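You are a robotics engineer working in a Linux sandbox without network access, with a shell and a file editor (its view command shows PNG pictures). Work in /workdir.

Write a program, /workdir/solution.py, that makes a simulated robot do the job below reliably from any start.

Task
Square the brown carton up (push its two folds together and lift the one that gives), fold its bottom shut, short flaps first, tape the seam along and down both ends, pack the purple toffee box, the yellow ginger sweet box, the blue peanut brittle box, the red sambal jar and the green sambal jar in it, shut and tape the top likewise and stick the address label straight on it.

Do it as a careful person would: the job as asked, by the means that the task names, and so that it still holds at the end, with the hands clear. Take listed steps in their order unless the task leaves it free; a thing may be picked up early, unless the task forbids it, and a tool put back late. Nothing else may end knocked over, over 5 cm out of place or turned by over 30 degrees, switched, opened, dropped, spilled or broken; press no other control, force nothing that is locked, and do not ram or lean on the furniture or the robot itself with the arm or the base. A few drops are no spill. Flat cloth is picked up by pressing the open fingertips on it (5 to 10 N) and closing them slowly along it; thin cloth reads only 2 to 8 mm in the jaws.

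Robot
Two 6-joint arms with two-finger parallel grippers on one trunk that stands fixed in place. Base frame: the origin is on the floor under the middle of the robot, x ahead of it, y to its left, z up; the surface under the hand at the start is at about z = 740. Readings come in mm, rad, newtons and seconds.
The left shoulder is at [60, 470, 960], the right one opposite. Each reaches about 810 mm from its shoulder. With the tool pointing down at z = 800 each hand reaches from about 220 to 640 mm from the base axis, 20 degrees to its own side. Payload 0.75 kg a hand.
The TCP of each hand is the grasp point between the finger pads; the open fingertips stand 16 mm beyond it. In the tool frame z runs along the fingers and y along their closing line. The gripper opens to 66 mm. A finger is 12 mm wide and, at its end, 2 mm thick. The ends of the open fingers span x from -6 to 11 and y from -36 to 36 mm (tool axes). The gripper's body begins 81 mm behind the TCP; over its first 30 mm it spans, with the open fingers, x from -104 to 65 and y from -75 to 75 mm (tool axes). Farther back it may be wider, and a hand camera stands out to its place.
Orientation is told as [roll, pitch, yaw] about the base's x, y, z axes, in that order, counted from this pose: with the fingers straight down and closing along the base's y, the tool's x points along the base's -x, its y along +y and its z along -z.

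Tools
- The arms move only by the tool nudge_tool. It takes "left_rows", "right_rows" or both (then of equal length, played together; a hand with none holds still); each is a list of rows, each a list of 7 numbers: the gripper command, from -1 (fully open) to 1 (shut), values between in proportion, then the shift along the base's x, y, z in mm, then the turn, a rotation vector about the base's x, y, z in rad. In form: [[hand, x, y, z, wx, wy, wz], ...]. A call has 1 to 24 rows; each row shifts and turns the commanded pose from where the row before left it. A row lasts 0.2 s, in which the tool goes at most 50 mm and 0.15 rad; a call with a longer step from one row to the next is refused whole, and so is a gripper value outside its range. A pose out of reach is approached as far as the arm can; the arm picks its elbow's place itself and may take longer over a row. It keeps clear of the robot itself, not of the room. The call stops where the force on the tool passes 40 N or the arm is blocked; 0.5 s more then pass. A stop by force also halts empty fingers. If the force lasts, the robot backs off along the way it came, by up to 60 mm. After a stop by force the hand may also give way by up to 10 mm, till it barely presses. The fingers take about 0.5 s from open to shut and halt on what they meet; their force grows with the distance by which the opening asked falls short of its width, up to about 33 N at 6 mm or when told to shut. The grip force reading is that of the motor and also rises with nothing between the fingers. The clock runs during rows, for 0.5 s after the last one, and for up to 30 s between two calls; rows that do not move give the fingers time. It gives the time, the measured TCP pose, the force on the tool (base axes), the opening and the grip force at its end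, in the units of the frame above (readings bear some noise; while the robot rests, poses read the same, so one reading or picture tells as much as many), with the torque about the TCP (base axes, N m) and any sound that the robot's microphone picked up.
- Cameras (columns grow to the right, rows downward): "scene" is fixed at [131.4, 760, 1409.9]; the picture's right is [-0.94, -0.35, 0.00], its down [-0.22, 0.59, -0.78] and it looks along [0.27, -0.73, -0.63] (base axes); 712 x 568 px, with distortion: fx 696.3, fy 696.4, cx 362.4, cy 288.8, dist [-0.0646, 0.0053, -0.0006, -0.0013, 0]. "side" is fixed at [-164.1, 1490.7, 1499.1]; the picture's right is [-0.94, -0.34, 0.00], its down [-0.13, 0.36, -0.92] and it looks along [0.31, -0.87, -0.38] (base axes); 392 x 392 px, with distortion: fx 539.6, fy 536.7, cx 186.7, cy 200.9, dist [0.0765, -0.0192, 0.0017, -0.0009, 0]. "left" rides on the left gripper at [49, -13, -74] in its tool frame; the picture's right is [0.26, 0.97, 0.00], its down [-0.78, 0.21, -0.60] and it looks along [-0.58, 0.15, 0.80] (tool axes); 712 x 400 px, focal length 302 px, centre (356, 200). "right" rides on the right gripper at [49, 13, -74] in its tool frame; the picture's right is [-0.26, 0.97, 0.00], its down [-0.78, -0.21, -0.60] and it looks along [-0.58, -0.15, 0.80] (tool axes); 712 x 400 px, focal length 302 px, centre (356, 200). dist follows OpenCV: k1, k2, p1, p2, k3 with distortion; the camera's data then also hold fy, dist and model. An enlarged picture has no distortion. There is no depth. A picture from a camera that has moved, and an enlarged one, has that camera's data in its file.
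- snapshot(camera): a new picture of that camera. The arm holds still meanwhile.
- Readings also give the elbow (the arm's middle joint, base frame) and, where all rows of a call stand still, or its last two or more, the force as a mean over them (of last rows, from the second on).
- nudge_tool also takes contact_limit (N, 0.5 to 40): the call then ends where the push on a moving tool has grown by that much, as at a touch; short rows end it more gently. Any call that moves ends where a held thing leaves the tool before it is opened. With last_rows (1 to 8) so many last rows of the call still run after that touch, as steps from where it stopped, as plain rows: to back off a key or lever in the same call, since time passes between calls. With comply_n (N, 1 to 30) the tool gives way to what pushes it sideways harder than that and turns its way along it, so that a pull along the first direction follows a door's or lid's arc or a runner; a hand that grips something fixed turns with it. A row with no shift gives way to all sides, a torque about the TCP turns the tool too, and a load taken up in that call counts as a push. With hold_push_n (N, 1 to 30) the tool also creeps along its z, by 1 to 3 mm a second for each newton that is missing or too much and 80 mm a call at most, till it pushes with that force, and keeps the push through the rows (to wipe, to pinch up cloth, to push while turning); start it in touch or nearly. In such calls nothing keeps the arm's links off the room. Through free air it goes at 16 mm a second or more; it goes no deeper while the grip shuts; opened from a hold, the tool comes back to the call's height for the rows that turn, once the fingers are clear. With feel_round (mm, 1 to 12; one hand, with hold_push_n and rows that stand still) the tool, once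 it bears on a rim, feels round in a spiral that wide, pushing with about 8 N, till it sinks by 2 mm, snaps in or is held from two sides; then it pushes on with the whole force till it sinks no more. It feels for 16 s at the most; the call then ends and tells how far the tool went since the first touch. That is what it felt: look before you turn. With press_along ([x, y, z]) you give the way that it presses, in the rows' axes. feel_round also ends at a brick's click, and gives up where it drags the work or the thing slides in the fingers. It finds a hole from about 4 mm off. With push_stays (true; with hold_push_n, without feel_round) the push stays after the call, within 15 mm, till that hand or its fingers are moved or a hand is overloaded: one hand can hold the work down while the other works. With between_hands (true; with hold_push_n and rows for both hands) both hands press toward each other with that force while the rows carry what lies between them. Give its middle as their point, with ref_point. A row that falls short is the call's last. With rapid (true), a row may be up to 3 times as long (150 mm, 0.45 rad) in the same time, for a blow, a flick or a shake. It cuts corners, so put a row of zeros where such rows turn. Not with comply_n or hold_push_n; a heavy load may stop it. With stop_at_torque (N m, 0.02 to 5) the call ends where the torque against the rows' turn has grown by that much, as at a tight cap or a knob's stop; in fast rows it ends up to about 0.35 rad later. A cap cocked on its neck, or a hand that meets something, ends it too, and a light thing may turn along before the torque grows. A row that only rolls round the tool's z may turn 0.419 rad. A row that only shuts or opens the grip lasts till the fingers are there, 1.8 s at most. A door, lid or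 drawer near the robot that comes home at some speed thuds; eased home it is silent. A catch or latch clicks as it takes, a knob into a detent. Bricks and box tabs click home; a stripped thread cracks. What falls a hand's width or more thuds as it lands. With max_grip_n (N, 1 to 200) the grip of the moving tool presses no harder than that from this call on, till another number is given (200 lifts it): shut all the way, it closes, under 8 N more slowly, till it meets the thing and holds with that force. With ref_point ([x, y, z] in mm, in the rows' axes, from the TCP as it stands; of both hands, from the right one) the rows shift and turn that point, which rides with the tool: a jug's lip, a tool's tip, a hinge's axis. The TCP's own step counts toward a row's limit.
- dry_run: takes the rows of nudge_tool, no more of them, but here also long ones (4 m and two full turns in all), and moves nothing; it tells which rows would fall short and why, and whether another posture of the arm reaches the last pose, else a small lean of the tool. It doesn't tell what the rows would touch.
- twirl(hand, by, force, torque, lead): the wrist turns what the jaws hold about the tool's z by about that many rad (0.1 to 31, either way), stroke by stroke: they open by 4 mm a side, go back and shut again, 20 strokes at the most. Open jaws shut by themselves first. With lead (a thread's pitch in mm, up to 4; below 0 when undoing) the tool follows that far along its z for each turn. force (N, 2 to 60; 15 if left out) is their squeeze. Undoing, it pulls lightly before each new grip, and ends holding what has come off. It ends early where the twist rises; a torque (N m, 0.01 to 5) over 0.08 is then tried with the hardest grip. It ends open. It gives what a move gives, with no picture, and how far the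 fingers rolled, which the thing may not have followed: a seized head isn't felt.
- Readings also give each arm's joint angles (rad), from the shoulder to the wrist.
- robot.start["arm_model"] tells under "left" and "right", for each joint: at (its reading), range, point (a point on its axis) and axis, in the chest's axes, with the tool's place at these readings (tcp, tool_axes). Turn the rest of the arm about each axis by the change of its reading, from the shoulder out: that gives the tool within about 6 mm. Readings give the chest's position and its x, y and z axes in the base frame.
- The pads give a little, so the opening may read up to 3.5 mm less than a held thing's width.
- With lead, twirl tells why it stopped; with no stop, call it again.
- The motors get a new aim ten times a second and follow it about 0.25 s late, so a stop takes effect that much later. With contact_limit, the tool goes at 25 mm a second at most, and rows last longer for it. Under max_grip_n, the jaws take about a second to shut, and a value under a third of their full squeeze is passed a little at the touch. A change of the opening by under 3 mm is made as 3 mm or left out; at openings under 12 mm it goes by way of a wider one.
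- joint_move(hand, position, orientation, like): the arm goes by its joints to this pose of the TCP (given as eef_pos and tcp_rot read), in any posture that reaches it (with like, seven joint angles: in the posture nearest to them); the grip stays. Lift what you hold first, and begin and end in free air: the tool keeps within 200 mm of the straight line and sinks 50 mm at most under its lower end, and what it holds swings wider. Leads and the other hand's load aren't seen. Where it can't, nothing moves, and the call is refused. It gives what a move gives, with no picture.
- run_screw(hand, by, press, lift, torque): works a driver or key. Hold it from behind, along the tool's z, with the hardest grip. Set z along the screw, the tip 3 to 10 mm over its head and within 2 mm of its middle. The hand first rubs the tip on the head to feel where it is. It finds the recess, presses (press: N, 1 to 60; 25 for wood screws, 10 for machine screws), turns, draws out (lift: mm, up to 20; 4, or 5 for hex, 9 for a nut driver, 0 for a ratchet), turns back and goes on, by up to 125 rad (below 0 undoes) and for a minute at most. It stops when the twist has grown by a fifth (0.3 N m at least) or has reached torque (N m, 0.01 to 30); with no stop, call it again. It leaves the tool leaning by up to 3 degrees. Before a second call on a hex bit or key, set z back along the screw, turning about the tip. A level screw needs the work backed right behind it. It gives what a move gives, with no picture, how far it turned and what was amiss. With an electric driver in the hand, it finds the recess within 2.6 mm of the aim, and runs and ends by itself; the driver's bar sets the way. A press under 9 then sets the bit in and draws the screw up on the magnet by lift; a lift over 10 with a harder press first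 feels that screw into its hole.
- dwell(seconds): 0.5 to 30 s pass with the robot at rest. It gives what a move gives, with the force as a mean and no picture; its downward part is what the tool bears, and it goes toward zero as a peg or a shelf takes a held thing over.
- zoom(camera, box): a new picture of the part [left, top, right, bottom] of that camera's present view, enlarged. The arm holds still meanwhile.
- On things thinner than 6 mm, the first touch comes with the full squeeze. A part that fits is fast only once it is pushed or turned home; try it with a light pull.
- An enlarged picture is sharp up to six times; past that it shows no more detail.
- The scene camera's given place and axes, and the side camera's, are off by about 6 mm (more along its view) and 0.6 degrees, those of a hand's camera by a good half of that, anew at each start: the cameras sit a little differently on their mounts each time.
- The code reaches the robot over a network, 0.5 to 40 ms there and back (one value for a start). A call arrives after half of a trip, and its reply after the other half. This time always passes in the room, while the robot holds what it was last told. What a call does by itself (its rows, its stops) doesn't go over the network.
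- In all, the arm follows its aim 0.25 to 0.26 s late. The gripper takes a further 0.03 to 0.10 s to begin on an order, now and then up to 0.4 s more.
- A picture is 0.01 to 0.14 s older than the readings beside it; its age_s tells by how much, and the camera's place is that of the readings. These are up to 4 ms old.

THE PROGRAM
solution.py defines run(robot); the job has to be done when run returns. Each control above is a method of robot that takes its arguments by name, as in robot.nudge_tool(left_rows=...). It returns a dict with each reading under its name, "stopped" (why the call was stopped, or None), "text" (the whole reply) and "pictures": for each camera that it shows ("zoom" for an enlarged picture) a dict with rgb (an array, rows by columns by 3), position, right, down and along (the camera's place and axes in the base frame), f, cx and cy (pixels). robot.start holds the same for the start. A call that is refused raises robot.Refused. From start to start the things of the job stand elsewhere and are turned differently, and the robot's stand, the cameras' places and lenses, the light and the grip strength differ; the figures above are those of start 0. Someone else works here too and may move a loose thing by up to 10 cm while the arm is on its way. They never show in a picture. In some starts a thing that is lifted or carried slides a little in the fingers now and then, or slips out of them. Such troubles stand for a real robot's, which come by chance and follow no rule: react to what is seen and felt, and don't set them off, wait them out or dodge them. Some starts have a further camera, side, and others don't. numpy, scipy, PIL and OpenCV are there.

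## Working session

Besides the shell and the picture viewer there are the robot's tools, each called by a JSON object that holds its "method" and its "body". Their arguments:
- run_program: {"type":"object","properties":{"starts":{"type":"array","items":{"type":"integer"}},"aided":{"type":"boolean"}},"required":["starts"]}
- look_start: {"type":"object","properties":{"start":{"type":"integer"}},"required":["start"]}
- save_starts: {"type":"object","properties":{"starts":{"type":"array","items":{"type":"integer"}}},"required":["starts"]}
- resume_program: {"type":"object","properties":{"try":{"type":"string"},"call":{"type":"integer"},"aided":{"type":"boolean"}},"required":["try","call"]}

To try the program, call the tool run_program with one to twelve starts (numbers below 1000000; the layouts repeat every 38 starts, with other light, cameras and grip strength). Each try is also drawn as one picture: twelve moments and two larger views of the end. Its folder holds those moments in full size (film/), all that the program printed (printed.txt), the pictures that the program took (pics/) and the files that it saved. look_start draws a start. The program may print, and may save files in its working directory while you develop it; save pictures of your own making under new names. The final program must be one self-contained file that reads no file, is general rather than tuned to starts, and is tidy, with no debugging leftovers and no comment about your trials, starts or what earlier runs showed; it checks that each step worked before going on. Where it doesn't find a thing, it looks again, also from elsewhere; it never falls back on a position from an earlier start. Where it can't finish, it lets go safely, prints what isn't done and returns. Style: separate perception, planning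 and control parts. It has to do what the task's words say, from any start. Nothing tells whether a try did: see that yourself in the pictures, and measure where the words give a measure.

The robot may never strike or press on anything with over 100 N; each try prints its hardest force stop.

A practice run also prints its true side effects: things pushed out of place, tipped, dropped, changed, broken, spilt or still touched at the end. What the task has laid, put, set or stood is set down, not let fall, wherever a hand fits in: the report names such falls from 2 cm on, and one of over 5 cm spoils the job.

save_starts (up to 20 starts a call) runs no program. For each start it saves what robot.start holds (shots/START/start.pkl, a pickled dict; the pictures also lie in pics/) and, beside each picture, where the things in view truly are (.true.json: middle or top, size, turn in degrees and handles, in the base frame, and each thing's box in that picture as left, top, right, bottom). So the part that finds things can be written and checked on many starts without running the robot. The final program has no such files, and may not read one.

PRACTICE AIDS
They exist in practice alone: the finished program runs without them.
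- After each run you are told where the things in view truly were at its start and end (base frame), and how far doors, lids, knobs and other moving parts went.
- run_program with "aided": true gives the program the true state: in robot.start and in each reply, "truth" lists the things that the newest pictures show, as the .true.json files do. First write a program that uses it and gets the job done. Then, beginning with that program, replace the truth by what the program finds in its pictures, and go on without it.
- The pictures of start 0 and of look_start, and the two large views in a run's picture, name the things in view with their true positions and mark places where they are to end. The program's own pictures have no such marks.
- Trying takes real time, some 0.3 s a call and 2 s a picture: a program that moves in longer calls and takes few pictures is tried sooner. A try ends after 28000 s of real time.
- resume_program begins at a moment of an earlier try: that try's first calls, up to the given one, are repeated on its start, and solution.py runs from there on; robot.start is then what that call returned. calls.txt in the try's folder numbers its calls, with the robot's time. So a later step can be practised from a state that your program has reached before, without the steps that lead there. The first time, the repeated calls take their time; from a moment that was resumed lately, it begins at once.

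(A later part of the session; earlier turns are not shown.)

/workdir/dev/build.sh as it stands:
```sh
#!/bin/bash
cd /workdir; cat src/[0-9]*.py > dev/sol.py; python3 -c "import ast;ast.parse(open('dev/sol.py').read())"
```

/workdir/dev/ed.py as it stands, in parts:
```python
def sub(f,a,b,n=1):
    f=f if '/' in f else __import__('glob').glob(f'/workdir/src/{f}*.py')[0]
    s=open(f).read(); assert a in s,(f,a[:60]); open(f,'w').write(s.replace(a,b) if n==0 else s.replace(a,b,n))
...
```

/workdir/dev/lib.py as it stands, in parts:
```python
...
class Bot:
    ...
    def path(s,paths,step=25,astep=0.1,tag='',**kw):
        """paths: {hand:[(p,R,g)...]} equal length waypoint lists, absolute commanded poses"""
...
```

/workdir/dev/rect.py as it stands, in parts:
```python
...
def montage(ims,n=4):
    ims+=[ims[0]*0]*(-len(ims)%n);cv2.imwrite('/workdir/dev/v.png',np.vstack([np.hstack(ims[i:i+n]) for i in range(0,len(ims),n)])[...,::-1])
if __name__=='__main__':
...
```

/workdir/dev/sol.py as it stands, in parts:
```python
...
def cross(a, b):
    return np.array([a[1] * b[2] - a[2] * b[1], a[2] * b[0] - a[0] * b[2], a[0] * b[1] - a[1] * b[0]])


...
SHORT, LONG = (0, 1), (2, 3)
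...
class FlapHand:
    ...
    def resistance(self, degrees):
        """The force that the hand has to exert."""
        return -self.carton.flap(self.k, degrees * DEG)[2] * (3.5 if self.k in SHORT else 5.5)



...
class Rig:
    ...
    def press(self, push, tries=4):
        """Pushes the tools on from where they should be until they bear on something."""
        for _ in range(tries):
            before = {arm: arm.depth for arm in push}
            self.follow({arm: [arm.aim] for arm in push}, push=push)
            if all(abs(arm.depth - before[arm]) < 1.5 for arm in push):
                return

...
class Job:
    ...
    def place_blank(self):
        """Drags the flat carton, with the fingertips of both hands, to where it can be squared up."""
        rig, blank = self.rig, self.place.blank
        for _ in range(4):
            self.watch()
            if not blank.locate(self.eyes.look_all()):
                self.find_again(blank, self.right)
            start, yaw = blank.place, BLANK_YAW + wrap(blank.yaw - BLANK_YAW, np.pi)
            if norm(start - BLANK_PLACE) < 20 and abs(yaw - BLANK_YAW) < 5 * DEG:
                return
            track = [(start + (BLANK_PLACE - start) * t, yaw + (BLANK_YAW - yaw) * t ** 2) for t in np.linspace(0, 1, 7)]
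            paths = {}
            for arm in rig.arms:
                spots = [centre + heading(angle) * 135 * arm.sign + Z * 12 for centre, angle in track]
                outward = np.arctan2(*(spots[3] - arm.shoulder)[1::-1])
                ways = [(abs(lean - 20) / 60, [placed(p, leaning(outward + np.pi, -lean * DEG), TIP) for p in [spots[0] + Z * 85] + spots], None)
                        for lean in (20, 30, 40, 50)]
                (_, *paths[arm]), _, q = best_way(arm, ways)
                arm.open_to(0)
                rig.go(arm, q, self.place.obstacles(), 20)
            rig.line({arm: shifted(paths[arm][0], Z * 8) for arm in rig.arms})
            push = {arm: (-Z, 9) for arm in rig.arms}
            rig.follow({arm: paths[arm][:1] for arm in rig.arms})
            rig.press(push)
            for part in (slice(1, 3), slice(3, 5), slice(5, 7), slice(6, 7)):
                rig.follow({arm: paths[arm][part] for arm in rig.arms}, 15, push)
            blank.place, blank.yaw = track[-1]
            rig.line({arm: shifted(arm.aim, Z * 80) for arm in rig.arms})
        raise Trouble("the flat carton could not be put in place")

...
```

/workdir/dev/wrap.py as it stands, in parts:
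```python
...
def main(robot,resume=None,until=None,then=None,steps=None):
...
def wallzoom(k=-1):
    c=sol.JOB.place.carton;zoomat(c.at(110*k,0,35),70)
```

```bash
cd /workdir; cat src/52_square.py src/54_flaps.py src/56_tape.py
```

```text
    def square_up(self):
        """Pushes the folds together, lifts the one that gives and bends the creases on until they rest square."""
        for bite in (4.0, 5.0, 3.2, 4.4, 5.6):
            self.place_blank()
            hands = FoldHands(self.left, self.right, self.place.blank, bite)
            opened = self.open_blank(hands)
            if opened:
                self.bend_over(hands)
            self.left.point = self.right.point = TIP
            if opened:
                self.watch()
                self.see_carton(corner=True, reach=20)
                return
        raise Trouble("the flat carton would not open")

    def open_blank(self, hands):
        """The left fingertips are a stop for one fold; the right outer fingertip bites into the other and lifts it."""
        rig, left, right, u = self.rig, self.left, self.right, hands.u
        left.open_to(0)
        right.open_to(hands.GAP)
        a, b = self.place.blank.place - u * 216, self.place.blank.place + u * 218 + Z * 3.5
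        for arm, pose in ((left, hands.stop(a + Z * 45)), (right, hands.lifter(b + Z * 45))):
            rig.go(arm, best_way(arm, [(0, [pose], None)])[2], self.place.obstacles(), 12)
        rig.line({left: hands.stop(a + Z * 14), right: hands.lifter(b + Z * 14)})
        rig.settle(left, right, within=2.5, tries=2)
        rig.follow({left: [hands.stop(a)], right: [hands.lifter(b)]})
        rig.press({left: (-Z, 4), right: (-Z, 4)})
        a = left.where
        b = at_height(a + u * 412, right.where[2])
        rig.ease(left, right)
        span = 0.0
        for lift, newtons in ((0, 5), (0, 10), (0, 17), (10, 18), (22, 17), (40, 13), (60, 10), (78, 8)):
            rig.follow({left: [hands.stop(a)], right: [hands.lifter(b + Z * lift, hands.steep - lift / 8)]}, 6,
                       {left: (-Z, 5), right: (-u, newtons)}, {left: u * max(0, newtons - 4), right: -Z * 4 * (lift == 0)})
            DEV.sq('l', lift, right.miss)
            span = span if lift else norm(right.where - left.where)
            if span < 394:
                break
        else:
            if norm(right.where - left.where) < span - 4.5:
                return True
            rig.follow({right: [hands.lifter(b + u * 4 + Z * 6)]}, 10)
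        rig.line({arm: shifted(arm.now, Z * 70 + u * 15 * arm.sign) for arm in rig.arms})
        return False

    def bend_over(self, hands):
        """Raises the short walls and leans them well past upright, so that they spring back square."""
        rig, left, right, u = self.rig, self.left, self.right, hands.u
        a = left.where
        hinge = a + u * 2 * HALF_LENGTH + Z * BOARD
        done = np.arctan2(right.where[2] - hinge[2], (right.where - hinge) @ u) / DEG
        rig.ease(left, right)
        for degrees in (43, 56, 68, 80, 90):
            arc = np.linspace(done, degrees, 3)[1:]
            shifts = [u * np.interp(t, (30, 85), (0, 115)) for t in arc]
            radial = mix(u, Z, degrees * DEG)
            rig.follow({right: [hands.on_arc(hinge + s, t) for t, s in zip(arc, shifts)],
                        left: [hands.stop(a + s, np.interp(t, (40, 80), (52, 43))) for t, s in zip(arc, shifts)]},
                       10, {right: (-radial, 7)}, {left: u * 8 - Z * 2, right: cross(radial, hands.v) * degrees / 28})
            DEV.sq('a', degrees, right.miss)
            done = degrees
        hinge = at_height(left.where + u * 2 * HALF_LENGTH, hinge[2])
        for degrees in (96, 112):
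            radial = mix(u, Z, degrees * DEG)
            rig.follow({right: [hands.on_arc(hinge, degrees)]}, 10, {right: (-radial, 13)}, {right: cross(radial, hands.v) * 4})
            if degrees < 100:
                rig.follow({left: [shifted(left.aim, Z * 15 - u * 50), shifted(left.aim, Z * 110 - u * 160)]}, 35)
            DEV.sq('a', degrees, right.miss)
        for degrees in (124, 134, 134):
            rig.follow({right: [hands.on_arc(hinge, degrees)]}, 10, brace={right: -Z * 10})
            hinge = hinge - flat(right.miss)
            DEV.sq('a', degrees, right.miss)
        rig.wait(4)
        rig.follow({right: [hands.on_arc(hinge, t, more) for t, more in ((125, 2), (112, 6), (100, 12), (90, 25), (90, 90))]}, 12)
        self.place.carton = Carton(at_height(hinge - u * HALF_LENGTH, TABLE + BOARD + HALF_WIDTH),
                                   np.column_stack([u, Z, -hands.v]), np.pi / 2)

    def see_carton(self, **options):
        self.place.carton = self.place.carton.fitted(self.eyes.look_all(), **options)
        DEV.seen()
        return self.place.carton

    def stand_up(self):
        """Pinches the uppermost bottom flap of the lying carton and stands the carton on its top flaps."""
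        rig, left, carton = self.rig, self.left, self.place.carton
        u, v = carton.axes[:, 0], -carton.axes[:, 2]
        hinge, onward, normal = carton.flap(3, 0.0)
        axes = frame(mix(v, u, 37 * DEG), x=-u)
        grasp = hinge + onward * 64 + normal * BOARD / 2 - u * 35, axes
        left.open_to(50)
        before = shifted(grasp, -axes[:, 2] * 60)
        rig.go(left, best_way(left, [(0, [before, grasp], None)])[2], self.place.obstacles(), 15)
        rig.settle(left, within=4, tries=2)
        rig.line({left: grasp})
        rig.settle(left, within=2.5, tries=2)
        rig.set_fingers({left: 0})
        if not 1 < left.width < 6:
            raise Trouble("the flap was missed")
        turn, path = wrap(WORK_YAW - carton.yaw), []
        for t in np.linspace(0, 1, 16)[1:]:
            pitch = np.interp(t, (0.1, 0.75), (0, 90)) * DEG
            low = (HALF_WIDTH + BOARD) * np.cos(pitch) + (HALF_HEIGHT + FLAP) * np.sin(pitch)
            centre = at_height(carton.centre + (self.work - carton.centre) * t, TABLE + low + np.interp(t, (0, 0.1, 0.75, 1), (0, 30, 30, 14)))
            path.append(shifted(turned(grasp, rot_z(turn * np.interp(t, (0.4, 1), (0, 1))) @ rot(-u * pitch), carton.centre), centre - carton.centre))
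        rig.follow({left: path[:8]})
        rig.follow({left: path[8:]})
        rig.settle(left, within=4, tries=2)
        rig.line({left: shifted(path[-1], -Z * 15)}, 8)
        held = left.width > 1
        rig.set_fingers({left: 50})
        rig.line({left: shifted(path[-1], -path[-1][1][:, 2] * 50)})
        self.place.carton = Carton(at_height(self.work, TABLE + FLAP + HALF_HEIGHT), rot_z(WORK_YAW), carton.corner)
        self.watch()
        self.see_carton(corner=True)

    def take_flaps(self, *hands):
        """Lowers the open fingers over the edges of standing flaps."""
        rig, above = self.rig, {}
        for hand in hands:
            hand.arm.open_to(hand.gap)
            above[hand.arm] = hand.pose(hand.degrees, 108)
            rig.go(hand.arm, best_way(hand.arm, [(0, [above[hand.arm]], None)])[2], self.place.obstacles(), 10)
        rig.settle(*above, within=3.5, tries=2)
        rig.line({hand.arm: hand.pose(hand.degrees) for hand in hands})
        DEV.fl('take')

    def bend_flaps(self, hands, stages):
        """Folds flaps through the stages, given in degrees."""
        for degrees in stages:
            paths = {hand.arm: [hand.pose(t) for t in np.linspace(hand.degrees, degrees, 4)[1:]] for hand in hands}
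            self.rig.follow(paths, 12, brace={hand.arm: hand.resistance(degrees) for hand in hands})
            for hand in hands:
                hand.degrees, hand.carton.upper[hand.k] = degrees, max(0, degrees) * DEG
            DEV.fl(degrees)

    def crease(self, hand):
        """Bends a short flap so far beyond shut that it will stay down."""
        self.bend_flaps([hand], (115, 135, OVER, OVER))
        self.rig.wait(8)

    def leave_flaps(self, *hands):
        self.rig.follow({hand.arm: [hand.pose(t) for t in np.linspace(hand.degrees, 78, 4)[1:]] + [shifted(hand.pose(78), Z * 75)]
                         for hand in hands})
        for hand in hands:
            hand.carton.upper[hand.k] = 86 * DEG

    def fold_short_flaps(self, offset, slant, flip):
        """Folds both short flaps and creases the far one; the arguments tell how the left hand stands."""
        carton = self.place.carton
        carton.upper[:], carton.corner = 0, np.pi / 2
        stances = np.array([(0, 14, 12), (60, 25, 15), (95, 27, 18), (148, -2, 18)])
        near = FlapHand(self.left, carton, 0, 32, offset, stances * (1, 1, slant), flip)
        far = FlapHand(self.right, carton, 1, 32, 9, stances * (1, 1, -1), -1)
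        self.take_flaps(near, far)
        self.bend_flaps([near, far], (20, 45, 70, 88))
        self.crease(far)
        return near, far

    def front_flap(self, offset):
        return FlapHand(self.right, self.place.carton, 2, 36, offset, ((0, 0, 24), (40, 12, 28), (90, 30, 30)), -1)

    def back_flap(self):
        return FlapHand(self.left, self.place.carton, 3, 38, -60, ((0, 0, -28), (40, 12, -28), (90, 26, -28)))

    def straddle(self, back):
        """Leaves the left hand holding both long flaps down, astride the seam."""
        rig, left, right, carton = self.rig, self.left, self.right, self.place.carton
        rig.follow({left: [back.pose(90, 66, 0)]}, 6, brace={left: -Z * 8})
        DEV.fl('both')
        rig.follow({right: [shifted(right.aim, Z * 30), shifted(right.aim, Z * 90 + carton.axes @ (50, -50, 0))], left: [left.aim] * 2},
                   12, brace={left: -Z * 14})
        carton.upper[:] = np.pi / 2
        DEV.fl('end')

    def shut_bottom(self):
        """Both short flaps are creased to stay down, and the hands fold the long ones against each other."""
        near, far = self.fold_short_flaps(-9, 1, -1)
        self.bend_flaps([far], (95,))
        self.crease(near)
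        self.leave_flaps(near, far)
        self.see_carton()
        front, back = self.front_flap(-35), self.back_flap()
        self.take_flaps(back, front)
        self.bend_flaps([front, back], (15, 35, 55, 72, 88, 90))
        self.straddle(back)

    def shut_top(self):
        """The goods leave no room to crease the near flap, so it is held until a long flap lies on it."""
        rig, left, right = self.rig, self.left, self.right
        near, far = self.fold_short_flaps(22, 0.4, 1)
        self.leave_flaps(far)
        self.bend_flaps([near], (96,))
        front = self.front_flap(0)
        self.take_flaps(front)
        self.bend_flaps([front], (15, 35, 55, 72, 88, 90))
        rig.follow({right: [right.aim]}, brace={right: -Z * 13})
        rig.follow({left: [near.pose(92), shifted(near.pose(90), Z * 30), shifted(near.pose(90), Z * 100)]})
        near.carton.upper[0] = np.pi / 2
        self.see_carton()
        back = self.back_flap()
        self.take_flaps(back)
        self.bend_flaps([back], (15, 35, 55, 72, 88, 90))
        self.straddle(back)

    def take_gun(self):
        """Picks up the tape gun by its handle, close to the roll."""
        rig, right, gun = self.rig, self.right, self.place.gun
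        for _ in range(5):
            right.open_to(66)
            at = chained((gun.place, rot_z(gun.yaw)), inverse(gun_seat(40 * DEG)))
            above = shifted(at, Z * 45 - at[1][:, 2] * 35)
            rig.go(right, best_way(right, [(0, [above, at], None)])[2], self.place.obstacles(), 20)
            rig.settle(right, within=4, tries=1)
            before = gun.place
            if not gun.locate([self.eyes.look("right"), self.eyes.look("scene")]):
                self.find_again(gun, right)
            if norm(gun.place - before) > 20 or norm(right.aim[0] - above[0]) > 20:
                continue
            at = chained((gun.place, rot_z(gun.yaw)), inverse(gun_seat(40 * DEG)))
            rig.line({right: shifted(at, Z * 30)})
            rig.settle(right, within=2.5, tries=2)
            rig.line({right: at}, 15)
            rig.settle(right, within=2, tries=2)
            rig.set_fingers({right: 0})
            DEV.say('gun', right.width, right.miss)
            if abs(right.width - 23) < 4:
                GunHand(right, gun_seat(46 * DEG))
                rig.line({right: shifted(at, Z * 75)}, 15)
                return
            rig.set_fingers({right: 66})
            rig.line({right: above})
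        raise Trouble("the tape gun could not be picked up")

    def put_gun_back(self):
        rig, right, gun = self.rig, self.right, self.place.gun
        at = self.gun_hand.lying(gun)
        rig.go(right, best_way(right, [(0, [shifted(at, Z * 65), at], None)])[2], self.place.obstacles(gun), 20, 25)
        rig.line({right: shifted(at, Z * 25)}, 20)
        rig.settle(right, within=4, tries=1)
        rig.line({right: shifted(at, -Z * 3)}, 8)
        right.unload()
        rig.follow({right: [at]})
        rig.set_fingers({right: 66})
        rig.line({right: shifted(at, Z * 50 - at[1][:, 2] * 30)})

    def bring_gun(self):
        """Holds the gun over the far end of the carton and looks where its roller is."""
        rig, right, gun, carton = self.rig, self.right, self.place.gun, self.place.carton
        start = GunHand(right, gun_seat(46 * DEG)).rolling(carton, 175, 80, -18)
        rig.go(right, best_way(right, [(0, [start], None)])[2], self.place.obstacles(gun), 20, 25)
        rig.settle(right, within=5, tries=1)
        views = self.eyes.look_all()
        seat = find_gun_seat(gun, views, right.now)
        carton = self.place.carton = carton.fitted(views).on_seam(views[1])
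        aside = find_roller(views[1], chained(right.now, seat), carton.axes[:, 1:])[0]
        self.gun_hand = GunHand(right, shifted(seat, right.now[1].T @ carton.axes[:, 1] * aside))
        DEV.seen()
        DEV.tp('bring')

    def roll(self, face, spots, learn=True):
        """Rolls the gun through spots (along, up, tilt) on the far wall (face 1), the top (0) or the near wall (-1)."""
        right, carton = self.right, self.place.carton
        push = (-carton.axes[:, 0] * face, 2.8) if face else (-Z, 5.5)
        for spot in spots:
            self.rig.follow({right: [self.gun_hand.rolling(carton, *spot)]}, 7, {right: push}, learn=learn)
            DEV.tp(spot)
        return (right.where - carton.centre) @ carton.axes

    def lay_tape(self):
        """Rolls tape up the far wall, along the seam and down the near wall, and tears it off."""
        rig, left, right, carton, hand = self.rig, self.left, self.right, self.place.carton, self.gun_hand
        s, n = carton.axes[:, 0], carton.axes[:, 1]
        wall, over = END + ROLLER_RADIUS, TOP + ROLLER_RADIUS

        def on_top(*stops):
            return [(along, over, np.interp(along, (-112, 25, 110), (44, 12, -4))) for along in stops]

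        def hover(*spots):
            rig.follow({right: [hand.rolling(carton, *spot) for spot in spots]}, 10, learn=False)
            DEV.tp(spots[-1])
            return (right.where - carton.centre) @ carton.axes

        rig.line({right: hand.rolling(carton, wall + 14, -6, -18)}, 15)
        rig.settle(right, within=3, tries=2)
        DEV.tp('start')
        right.depth = 2.0
        self.roll(1, [(wall, up, -18) for up in (-6, -4, 18, 42)])
        right.effort -= 1.5
        self.roll(1, [(wall, over + 3, -12)], learn=False)
        for more in (3, 8, 14):
            if hover((END - 8, over + more, -6))[0] < END:
                break
        self.roll(0, on_top(END - 10, END - 14, 80, 45))
        anchor = placed(carton.at(-45, 60, TOP), frame(-Z - n * 0.85 + s * 0.25, y=n), vec(2.5, 0, 16))
        rig.follow({left: [left.aim]})
        rig.line({left: shifted(left.aim, Z * 25)}, 10)
        left.open_to(0)
        rig.line({left: shifted(anchor, Z * 12)})
        rig.line({left: anchor}, 10)
        rig.press({left: (-Z, 13)}, 2)
        DEV.tp('left on')
        self.roll(0, on_top(20, -8, -40, -75, -110))
        self.roll(0, [(-END - 8, over, 48)], learn=False)
        for more in (2, 7, 13):
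            if hover((-wall - more, TOP + 4, 50), (-wall - more, TOP - 8, 52))[2] < TOP - 2:
                break
        right.depth = 2.0
        self.roll(-1, [(-wall, up, 54) for up in (TOP - 10, 36, 16, -6)])
        hover((-155, 0, 48), (-185, 8, 35), (-215, 25, 22), (-235, 55, 12), (-240, 110, 10))
        rig.line({left: shifted(left.aim, Z * 60 + n * 30)}, 15)

    def see_tape(self):
        rig, carton, obstacles = self.rig, self.place.carton, self.place.obstacles()
        for arm, end in ((self.left, -1), (self.right, 1)):
            arm.open_to(66)
            rig.go(arm, best_way(arm, end_viewing_ways(arm, carton, end), obstacles, wanted=25)[2], obstacles, 20)
        rig.wait(0.5)
        views = self.eyes.look_all()
```

```bash
cd /workdir; cat src/58_move.py src/60_pack.py src/62_label.py src/90_steps.py
```

```text
    def squeeze(self, clamp, pose, pitch, newtons=8):
        """Holds the carton between the hands at this pose, or moves it there."""
        n = pose[-1][1][:, 1]
        self.rig.follow({self.left: [clamp.left(p, t) for p, t in zip(pose, pitch)], self.right: [clamp.right(p) for p in pose]},
                        20, brace={self.left: -n * newtons, self.right: n * newtons}, learn=False)
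        DEV.cl(pose[-1])
        if abs((self.left.where - self.right.where) @ n - 2 * (HALF_WIDTH + BOARD + 3)) > 18:
            raise Trouble("the carton is not between the hands")

    def take_carton(self, clamp, pitch):
        rig, left, right, pose = self.rig, self.left, self.right, self.place.carton.pose
        left.open_to(66)
        right.open_to(0)
        for arm, before in ((left, clamp.left(pose, pitch, 25)), (right, clamp.right(pose, 25))):
            rig.go(arm, best_way(arm, [(0, [before], None)])[2], self.place.obstacles(), 15)
        rig.settle(left, right, within=3.5, tries=2)
        rig.follow({left: [clamp.left(pose, pitch)], right: [clamp.right(pose)]}, 10, learn=False)
        self.squeeze(clamp, [pose], [pitch])

    def leave_carton(self, clamp, pose, pitch):
        self.rig.follow({self.left: [clamp.left(pose, pitch, away) for away in (2, 25)],
                         self.right: [clamp.right(pose, away) for away in (2, 25)]}, 10, learn=False)

    def slide_carton(self, place, yaw, up):
        """Slides the carton over the table between the hands."""
        clamp, carton = Clamp(-45, up), self.place.carton
        way = sliding(carton, place, yaw)
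        self.take_carton(clamp, 42)
        for part in (way[:3], way[3:]):
            self.squeeze(clamp, part, [42] * 3)
        carton.centre, carton.axes = way[-1]
        self.leave_carton(clamp, way[-1], 42)

    def turn_over(self):
        """Squeezes the carton between the hands, about its centre of weight, and turns it onto its taped bottom."""
        self.slide_carton(PACK_PLACE, PACK_YAW, -14)
        clamp = Clamp(0, -14)
        poses, angles = zip(*turning_over(self.place.carton.pose, clamp.spot))
        pitches = np.interp(angles, (0, 2.2, np.pi), (28, 5, -18))
        self.take_carton(clamp, pitches[0])
        for k in range(0, 16, 2):
            self.squeeze(clamp, poses[k:k + 2], pitches[k:k + 2], 13)
        self.squeeze(clamp, [shifted(poses[-1], -Z * 3)], pitches[-1:])
        carton = self.place.carton = Carton(PACK_PLACE + Z * (HALF_HEIGHT + BOARD), rot_z(PACK_YAW), np.pi / 2)
        carton.lower[:] = np.pi / 2
        self.leave_carton(clamp, poses[-1], pitches[-1])
        self.watch()
        self.see_carton(reach=20)

    def bring_back(self):
        """Slides the packed carton to where the hands can shut and tape it."""
        for _ in range(3):
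            self.slide_carton(self.work, WORK_YAW, 14)
            self.watch()
            carton = self.see_carton(reach=20)
            if norm(flat(carton.centre - self.work)) < 18 and abs(carton.yaw - WORK_YAW) < 6 * DEG:
                return
        raise Trouble("the packed carton could not be put in place")

    def pack(self):
        """Puts the goods into the carton, so that its far end stays free for the flap there."""
        for colour, slot in SLOTS.items():
            self.pack_one(next(thing for thing in self.place.goods if thing.name.startswith(colour)), slot)

    def pack_one(self, thing, slot):
        rig, left, place = self.rig, self.left, self.place
        leans = [(slot.lean + more * DEG, abs(more) / 10) for more in (0, -3, 4)]
        try:
            best_way(left, grasp_ways(thing, leans), place.obstacles(thing)[1:], tolerance=0.05)
        except Trouble:
            self.carry(thing, left, parking_places(thing, place, left.shoulder, WORK_ZONES))
        held = self.pick(thing, left, leans)
        rig.go(left, best_way(left, [(0, slot.way(place.carton, thing, held), None)])[2], place.obstacles(thing), 15)
        for aside in (0, 7, -7, 13, -13):
            above, entry, low, *rest = slot.way(place.carton, thing, held, aside)
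            rig.line({left: entry})
            rig.settle(left, within=3, tries=2)
            if rig.feel(left, low, 14):
                break
        else:
            raise Trouble("the hand could not get into the carton")
        rig.settle(left, within=3, tries=1)
        DEV.pk('low', thing)
        rig.follow({left: rest}, 8, learn=False)
        DEV.pk('at', thing)
        rig.set_fingers({left: thing.size[1] + 12})
        left.unload()
        out = shifted(rest[-1], -rest[-1][1][:, 2] * 22)
        rig.follow({left: [out, shifted(low, Z * 25), entry, above]}, 25, learn=False)
        place.goods.remove(thing)
        thing.place, thing.yaw, thing.level = at_height(rest[-1][0], slot.level), place.carton.yaw, slot.level
        DEV.say(thing.locate([self.eyes.look("left")]), thing.found, (thing.place - place.carton.centre) @ place.carton.axes)

    def take_label(self):
        """Pinches the end of the label that sticks out and peels it off the feeder."""
        rig, right, place, label = self.rig, self.right, self.place, self.place.label
        self.watch(self.left)
        self.see_label()
        right.open_to(40)
        onward = place.behind_label()
        (before, at), self.label_hand, q = best_way(right, label_ways(place), place.obstacles(label), 40)
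        rig.go(right, q, place.obstacles(), 15)
        rig.settle(right, within=2.5, tries=3)
        rig.line({right: at}, 12)
        rig.settle(right, within=2, tries=2)
        rig.set_fingers({right: 0})
        DEV.lb('shut')
        rig.follow({right: [shifted(at, Z * up + onward * on) for up, on in ((20, 0), (45, 5), (80, 5), (130, -20))]}, 10)
        right.load = self.label_hand.load()
        DEV.lb('up')

    def stick_label(self):
        """Lays the label on the top beside the seam; the left hand holds it down while the right one lets go."""
        rig, left, right, carton = self.rig, self.left, self.right, self.see_carton()
        s, n = carton.axes[:, 0], carton.axes[:, 1]

        def spot(along, up=0.0):
            return placed(carton.at(along, -42, HALF_HEIGHT + BOARD + up), frame(-Z - n * 0.5 + s * 0.45, y=n), TIP)

        above, near, *arc = self.label_hand.laying(carton.at(-57, -42, HALF_HEIGHT + BOARD), -s)
        rig.go(right, best_way(right, [(0, [above] + arc, None)])[2], self.place.obstacles(), 20, 30)
        rig.line({right: near})
        rig.settle(right, within=2, tries=3)
        DEV.lb('near')
        rig.follow({right: arc[:3]}, 6)
        DEV.lb('touch')
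        rig.follow({right: arc[3:]}, 6)
        DEV.lb('flat')
        right.unload()
        left.open_to(0)
        rig.go(left, best_way(left, [(0, [spot(-45, 30)], None)])[2], self.place.obstacles(), 15)
        rig.line({left: spot(-45, 8)})
        rig.settle(left, within=3, tries=1)
        for along in (-45, -25, -5):
            rig.follow({left: [spot(along, 7)]}, 10, learn=False)
            rig.follow({left: [spot(along)]}, 8, brace={left: -Z * 9}, learn=False)
            if along < -5:
                rig.follow({left: [spot(along, 7)]}, 10, learn=False)
        DEV.lb('held')
        rig.set_fingers({right: 14})
        DEV.lb('open')
        for back in (10, 25, 50):
            rig.follow({right: [shifted(arc[-1], s * back + Z * 3)]}, 6)
            DEV.lb(back)
        rig.line({left: shifted(left.aim, Z * 70 - s * 40)})
        right.open_to(0)
        for along in (46, 28, 10):
            at = self.label_hand.pose(carton.at(along, -42, HALF_HEIGHT + BOARD), -s, 12)
            rig.follow({right: [shifted(right.aim, Z * 20), shifted(at, Z * 20), shifted(at, Z * 5)]}, 10, learn=False)
            rig.follow({right: [at]}, 8, brace={right: -Z * 9}, learn=False)
            DEV.lb(along)
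        rig.line({right: shifted(right.aim, Z * 60)})
        self.watch()
        DEV.lb('end')

    def tape(self):
        self.take_gun()
        self.bring_gun()
        self.lay_tape()
        self.put_gun_back()

    def tape_top(self):
        self.tape()

    STEPS = ("survey", "clear_room", "square_up", "stand_up", "shut_bottom", "tape", "turn_over", "pack", "bring_back", "shut_top", "tape_top", "take_label", "stick_label")
```

```bash
cd /workdir; cat dev/ed.py; cat > /tmp/e.py <<'E'
import sys;sys.path.insert(0,'/workdir/dev')
from ed import *
sub('50','push = {arm: (-Z, 9) for','push = {arm: (-Z, 10) for')
sub('52','rig.press({left: (-Z, 4), right: (-Z, 4)})','rig.press({left: (-Z, 4.5), right: (-Z, 4.5)})')
sub('52','((0, 5), (0, 10), (0, 17), (10, 18), (22, 17), (40, 13), (60, 10), (78, 8))','((0, 6), (0, 12), (0, 19), (10, 20), (22, 19), (40, 15), (60, 12), (78, 9))')
sub('52','{left: (-Z, 5), right: (-u, newtons)}, {left: u * max(0, newtons - 4), right: -Z * 4 * (lift == 0)}','{left: (-Z, 6), right: (-u, newtons)}, {left: u * (newtons - 3), right: -Z * 5 * (lift == 0)}')
sub('52','{right: (-radial, 7)}, {left: u * 8 - Z * 2, right: cross(radial, hands.v) * degrees / 28}','{right: (-radial, 8)}, {left: u * 10 - Z * 2.5, right: cross(radial, hands.v) * degrees / 22}')
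sub('52','{right: (-radial, 13)}, {right: cross(radial, hands.v) * 4}','{right: (-radial, 15)}, {right: cross(radial, hands.v) * 5}')
sub('52','brace={right: -Z * 10}','brace={right: -Z * 13}')
sub('32','(3.5 if self.k in SHORT else 5.5)','(4.5 if self.k in SHORT else 7.0)')
sub('54','brace={left: -Z * 8}','brace={left: -Z * 10}')
sub('54','brace={left: -Z * 14}','brace={left: -Z * 17}')
sub('54','brace={right: -Z * 13}','brace={right: -Z * 16}')
sub('58','pitch, newtons=8)','pitch, newtons=10)')
sub('58','pitches[k:k + 2], 13)','pitches[k:k + 2], 16)')
sub('62','-Z * 9}','-Z * 11}',0)
E
python3 /tmp/e.py; cat > solution.py <<'F'
import sys,os;sys.path.insert(0,'/workdir/dev')
from wrap import *
def fin(job):
    wallzoom(-1);wallzoom(1)
def run(robot):
    s=os.getcwd().split('_')[-1]
    main(robot,resume=f'093_{s}:shut_bottom',steps=['take_gun','bring_gun','lay_tape','put_gun_back','see_tape'],then=fin)
F
bash dev/build.sh; ls runs | tail -8; grep -E "^==" runs/093_start28/log.txt runs/093_start3/log.txt | cut -c1-80
```

```text
def sub(f,a,b,n=1):
    f=f if '/' in f else __import__('glob').glob(f'/workdir/src/{f}*.py')[0]
    s=open(f).read(); assert a in s,(f,a[:60]); open(f,'w').write(s.replace(a,b) if n==0 else s.replace(a,b,n))
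def between(f,a,b,new):
    """replace from the start of a up to the start of b (b None: the end)"""
    f=__import__('glob').glob(f'/workdir/src/{f}*.py')[0];s=open(f).read();i=s.index(a);k=s.index(b,i+1) if b else len(s);open(f,'w').write(s[:i]+new+s[k:])
093_start9
094_start3
095_start3
096_start28
097_start28
098_start28
099_start28
100_start28
runs/093_start28/log.txt:== survey call 63 sim 82 real 149 T[413, -22, 742] -115
runs/093_start28/log.txt:== clear_room call 115 sim 169 real 259 T[413, -22, 742
runs/093_start28/log.txt:== square_up call 185 sim 251 real 396 T[383, -35, 742]
runs/093_start28/log.txt:== stand_up call 200 sim 277 real 430 T[328, -139, 876]
runs/093_start28/log.txt:== shut_bottom call 259 sim 350 real 555 T[335, -142, 8
runs/093_start28/log.txt:== tape call 334 sim 441 real 751 T[336, -135, 876] -38
runs/093_start28/log.txt:== turn_over call 374 sim 486 real 833 T[384, -16, 792]
runs/093_start28/log.txt:== pack call 461 sim 632 real 1034 T[384, -16, 792] 180
runs/093_start28/log.txt:== bring_back call 479 sim 664 real 1075 T[343, -158, 7
runs/093_start28/log.txt:== shut_top call 545 sim 734 real 1218 T[349, -153, 792
runs/093_start28/log.txt:== tape_top call 618 sim 824 real 1430 T[350, -148, 792
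runs/093_start28/log.txt:== fail 631
runs/093_start3/log.txt:== survey call 59 sim 78 real 141 T[414, -7, 742] -85/0 
runs/093_start3/log.txt:== clear_room call 107 sim 154 real 237 T[414, -7, 742] 
runs/093_start3/log.txt:== square_up call 179 sim 233 real 373 T[402, -28, 742] 
runs/093_start3/log.txt:== stand_up call 194 sim 257 real 406 T[334, -136, 876] 
runs/093_start3/log.txt:== shut_bottom call 253 sim 328 real 524 T[335, -143, 87
runs/093_start3/log.txt:== tape call 325 sim 416 real 698 T[332, -135, 876] -36/
runs/093_start3/log.txt:== turn_over call 365 sim 460 real 777 T[382, -12, 792] 
runs/093_start3/log.txt:== pack call 454 sim 602 real 974 T[382, -12, 792] -179/
runs/093_start3/log.txt:== bring_back call 472 sim 633 real 1011 T[350, -155, 79
runs/093_start3/log.txt:== fail 539
```

{"method": "resume_program", "body": {"try": "093_start28", "call": 259, "aided": true}}

```text
start 28: the program ran to its end; ended at 458 s after 89 calls; force stops 0; side effects: none; picture: runs/101_start28/film.png
truly, at the start (base frame, mm): brown carton middle [413.0, -22.0, 742.0], turned -115.0 degrees; purple toffee box middle [336.0, 275.0, 756.0], turned 43.0 degrees; brown carton inside top [373.0, -3.0, 828.0], turned -115.0 degrees; yellow ginger sweet box middle [448.0, 199.0, 755.0], turned 101.0 degrees; blue peanut brittle box middle [550.0, 191.0, 757.0], turned 31.0 degrees; red sambal jar middle [248.0, 124.0, 770.0], turned 65.0 degrees; green sambal jar middle [537.0, 334.0, 770.0], turned -101.0 degrees; address label middle [673.0, -350.0, 815.0], turned -116.0 degrees; brown carton back wall middle [343.0, -176.0, 752.0], turned to 178.0 degrees (shut 90.0, open 0.0); brown carton back bottom flap middle [257.0, -137.0, 752.0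], turned to 0.0 degrees (shut 90.0, open 0.0); brown carton left bottom flap middle [346.0, 47.0, 749.0], turned to 0.0 degrees (shut 90.0, open 0.0); brown carton back top flap middle [428.0, -215.0, 752.0], turned to 0.0 degrees (shut 90.0, open 0.0); brown carton front bottom flap middle [328.0, 17.0, 742.0], turned to 0.0 degrees (shut 90.0, open 0.0); brown carton left wall middle [428.0, 10.0, 749.0], turned to 2.0 degrees (shut 90.0, open 0.0); brown carton front top flap middle [498.0, -61.0, 742.0], turned to 0.0 degrees (shut 90.0, open 0.0); brown carton left top flap middle [510.0, -27.0, 749.0], turned to 0.0 degrees (shut 90.0, open 0.0)
truly, at the end (base frame, mm): brown carton middle [335.0, -138.0, 876.0], turned -38.0 degrees; purple toffee box middle [273.0, 358.0, 756.0], turned 90.0 degrees; brown carton inside top [389.0, -70.0, 921.0], turned -38.0 degrees; yellow ginger sweet box middle [425.0, 401.0, 755.0], turned -180.0 degrees; blue peanut brittle box middle [530.0, 475.0, 757.0], turned 90.0 degrees; red sambal jar middle [290.0, 478.0, 770.0], turned 65.0 degrees; green sambal jar middle [537.0, 334.0, 770.0], turned -101.0 degrees; address label middle [673.0, -350.0, 815.0], turned -116.0 degrees; brown carton left bottom flap middle [329.0, -24.0, 922.0], turned to 91.1 degrees (shut 90.0, open 0.0); brown carton left wall middle [296.0, 4.0, 876.0], turned to 87.9 degrees (shut 90.0, open 0.0); brown carton right bottom flap middle [454.0, -119.0, 923.0], turned to 90.0 degrees (shut 90.0, open 0.0); brown carton right wall middle [487.0, -147.0, 876.0], turned to 87.9 degrees (shut 90.0, open 0.0); brown carton front bottom flap middle [362.0, -104.0, 927.0], turned to 90.3 degrees (shut 90.0, open 0.0); brown carton back bottom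 flap middle [421.0, -39.0, 927.0], turned to 90.3 degrees (shut 90.0, open 0.0); brown carton left top flap middle [296.0, 4.0, 787.0], turned to -0.0 degrees (shut 90.0, open 0.0); brown carton right top flap middle [487.0, -147.0, 787.0], turned to 0.0 degrees (shut 90.0, open 0.0)
truly, parts that move: brown carton back wall turns from 90 (shut) to 0 (open) degrees: 178 at the start, 92.1 to 178 on the way, 92.1 at the end; brown carton back bottom flap turns from 90 (shut) to 0 (open) degrees: 0 at the start, 0 to 90.3 on the way, 90.3 at the end; brown carton left bottom flap turns from 90 (shut) to 0 (open) degrees: 0 at the start, 0 to 91.2 on the way, 91.1 at the end; brown carton back top flap turns from 90 (shut) to 0 (open) degrees: 0 at the start, -1.5 to 1 on the way, 1 at the end; brown carton front bottom flap turns from 90 (shut) to 0 (open) degrees: 0 at the start, 0 to 90.3 on the way, 90.3 at the end; brown carton left wall turns from 90 (shut) to 0 (open) degrees: 2 at the start, 2 to 87.9 on the way, 87.9 at the end; brown carton front top flap turns from 90 (shut) to 0 (open) degrees: 0 at the start, 0 to 0 on the way, 0 at the end; brown carton left top flap turns from 90 (shut) to 0 (open) degrees: 0 at the start, 0 to 0 on the way, -0 at the end
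```

{"method": "resume_program", "body": {"try": "093_start3", "call": 253, "aided": true}}

```text
start 3: the program ran to its end; ended at 432 s after 88 calls; force stops 0; side effects: none; picture: runs/102_start3/film.png
truly, at the start (base frame, mm): brown carton middle [414.0, -7.0, 742.0], turned -85.0 degrees; purple toffee box middle [335.0, 192.0, 756.0], turned -92.0 degrees; brown carton inside top [370.0, -11.0, 828.0], turned -85.0 degrees; yellow ginger sweet box middle [447.0, 317.0, 755.0], turned -151.0 degrees; blue peanut brittle box middle [524.0, 213.0, 757.0], turned 12.0 degrees; red sambal jar middle [260.0, 163.0, 770.0], turned -19.0 degrees; green sambal jar middle [258.0, 315.0, 770.0], turned 127.0 degrees; address label middle [623.0, -304.0, 815.0], turned -113.0 degrees; brown carton front bottom flap middle [321.0, -16.0, 742.0], turned to 0.0 degrees (shut 90.0, open 0.0); brown carton left bottom flap middle [321.0, 20.0, 749.0], turned to 0.0 degrees (shut 90.0, open 0.0); brown carton back bottom flap middle [337.0, -185.0, 752.0], turned to 0.0 degrees (shut 90.0, open 0.0); brown carton left wall middle [411.0, 28.0, 749.0], turned to 2.0 degrees (shut 90.0, open 0.0); brown carton back wall middle [430.0, -176.0, 752.0], turned to 178.0 degrees (shut 90.0, open 0.0); brown carton right bottom flap middle [344.0, -219.0, 745.0], turned to -0.0 degrees (shut 90.0, open 0.0); brown carton right wall middle [433.0, -211.0, 745.0], turned to 2.0 degrees (shut 90.0, open 0.0); brown carton front top flap middle [507.0, 2.0, 742.0], turned to 0.0 degrees (shut 90.0, open 0.0)
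truly, at the end (base frame, mm): brown carton middle [334.0, -135.0, 876.0], turned -36.0 degrees; purple toffee box middle [356.0, 494.0, 756.0], turned 1.0 degrees; brown carton inside top [386.0, -66.0, 921.0], turned -36.0 degrees; yellow ginger sweet box middle [452.0, 404.0, 755.0], turned -179.0 degrees; blue peanut brittle box middle [525.0, 494.0, 757.0], turned 0.0 degrees; red sambal jar middle [285.0, 403.0, 770.0], turned 94.0 degrees; green sambal jar middle [224.0, 272.0, 770.0], turned 128.0 degrees; address label middle [623.0, -304.0, 815.0], turned -113.0 degrees; brown carton right bottom flap middle [451.0, -113.0, 923.0], turned to 90.0 degrees (shut 90.0, open 0.0); brown carton left bottom flap middle [323.0, -21.0, 923.0], turned to 90.0 degrees (shut 90.0, open 0.0); brown carton right wall middle [486.0, -139.0, 876.0], turned to 88.4 degrees (shut 90.0, open 0.0); brown carton left wall middle [289.0, 5.0, 876.0], turned to 88.4 degrees (shut 90.0, open 0.0); brown carton back bottom flap middle [415.0, -33.0, 927.0], turned to 90.3 degrees (shut 90.0, open 0.0); brown carton front bottom flap middle [360.0, -101.0, 927.0], turned to 90.2 degrees (shut 90.0, open 0.0); brown carton left top flap middle [289.0, 6.0, 787.0], turned to -0.0 degrees (shut 90.0, open 0.0); brown carton right top flap middle [485.0, -139.0, 787.0], turned to 0.0 degrees (shut 90.0, open 0.0)
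truly, parts that move: brown carton front bottom flap turns from 90 (shut) to 0 (open) degrees: 0 at the start, 0 to 90.3 on the way, 90.2 at the end; brown carton left bottom flap turns from 90 (shut) to 0 (open) degrees: 0 at the start, 0 to 90.1 on the way, 90 at the end; brown carton back bottom flap turns from 90 (shut) to 0 (open) degrees: 0 at the start, 0 to 90.3 on the way, 90.3 at the end; brown carton left wall turns from 90 (shut) to 0 (open) degrees: 2 at the start, 2 to 88.4 on the way, 88.4 at the end; brown carton back wall turns from 90 (shut) to 0 (open) degrees: 178 at the start, 91.6 to 178 on the way, 91.6 at the end; brown carton right bottom flap turns from 90 (shut) to 0 (open) degrees: -0 at the start, -0 to 90.1 on the way, 90 at the end; brown carton right wall turns from 90 (shut) to 0 (open) degrees: 2 at the start, 2 to 88.4 on the way, 88.4 at the end; brown carton front top flap turns from 90 (shut) to 0 (open) degrees: 0 at the start, 0 to 3.8 on the way, 3.8 at the end
```

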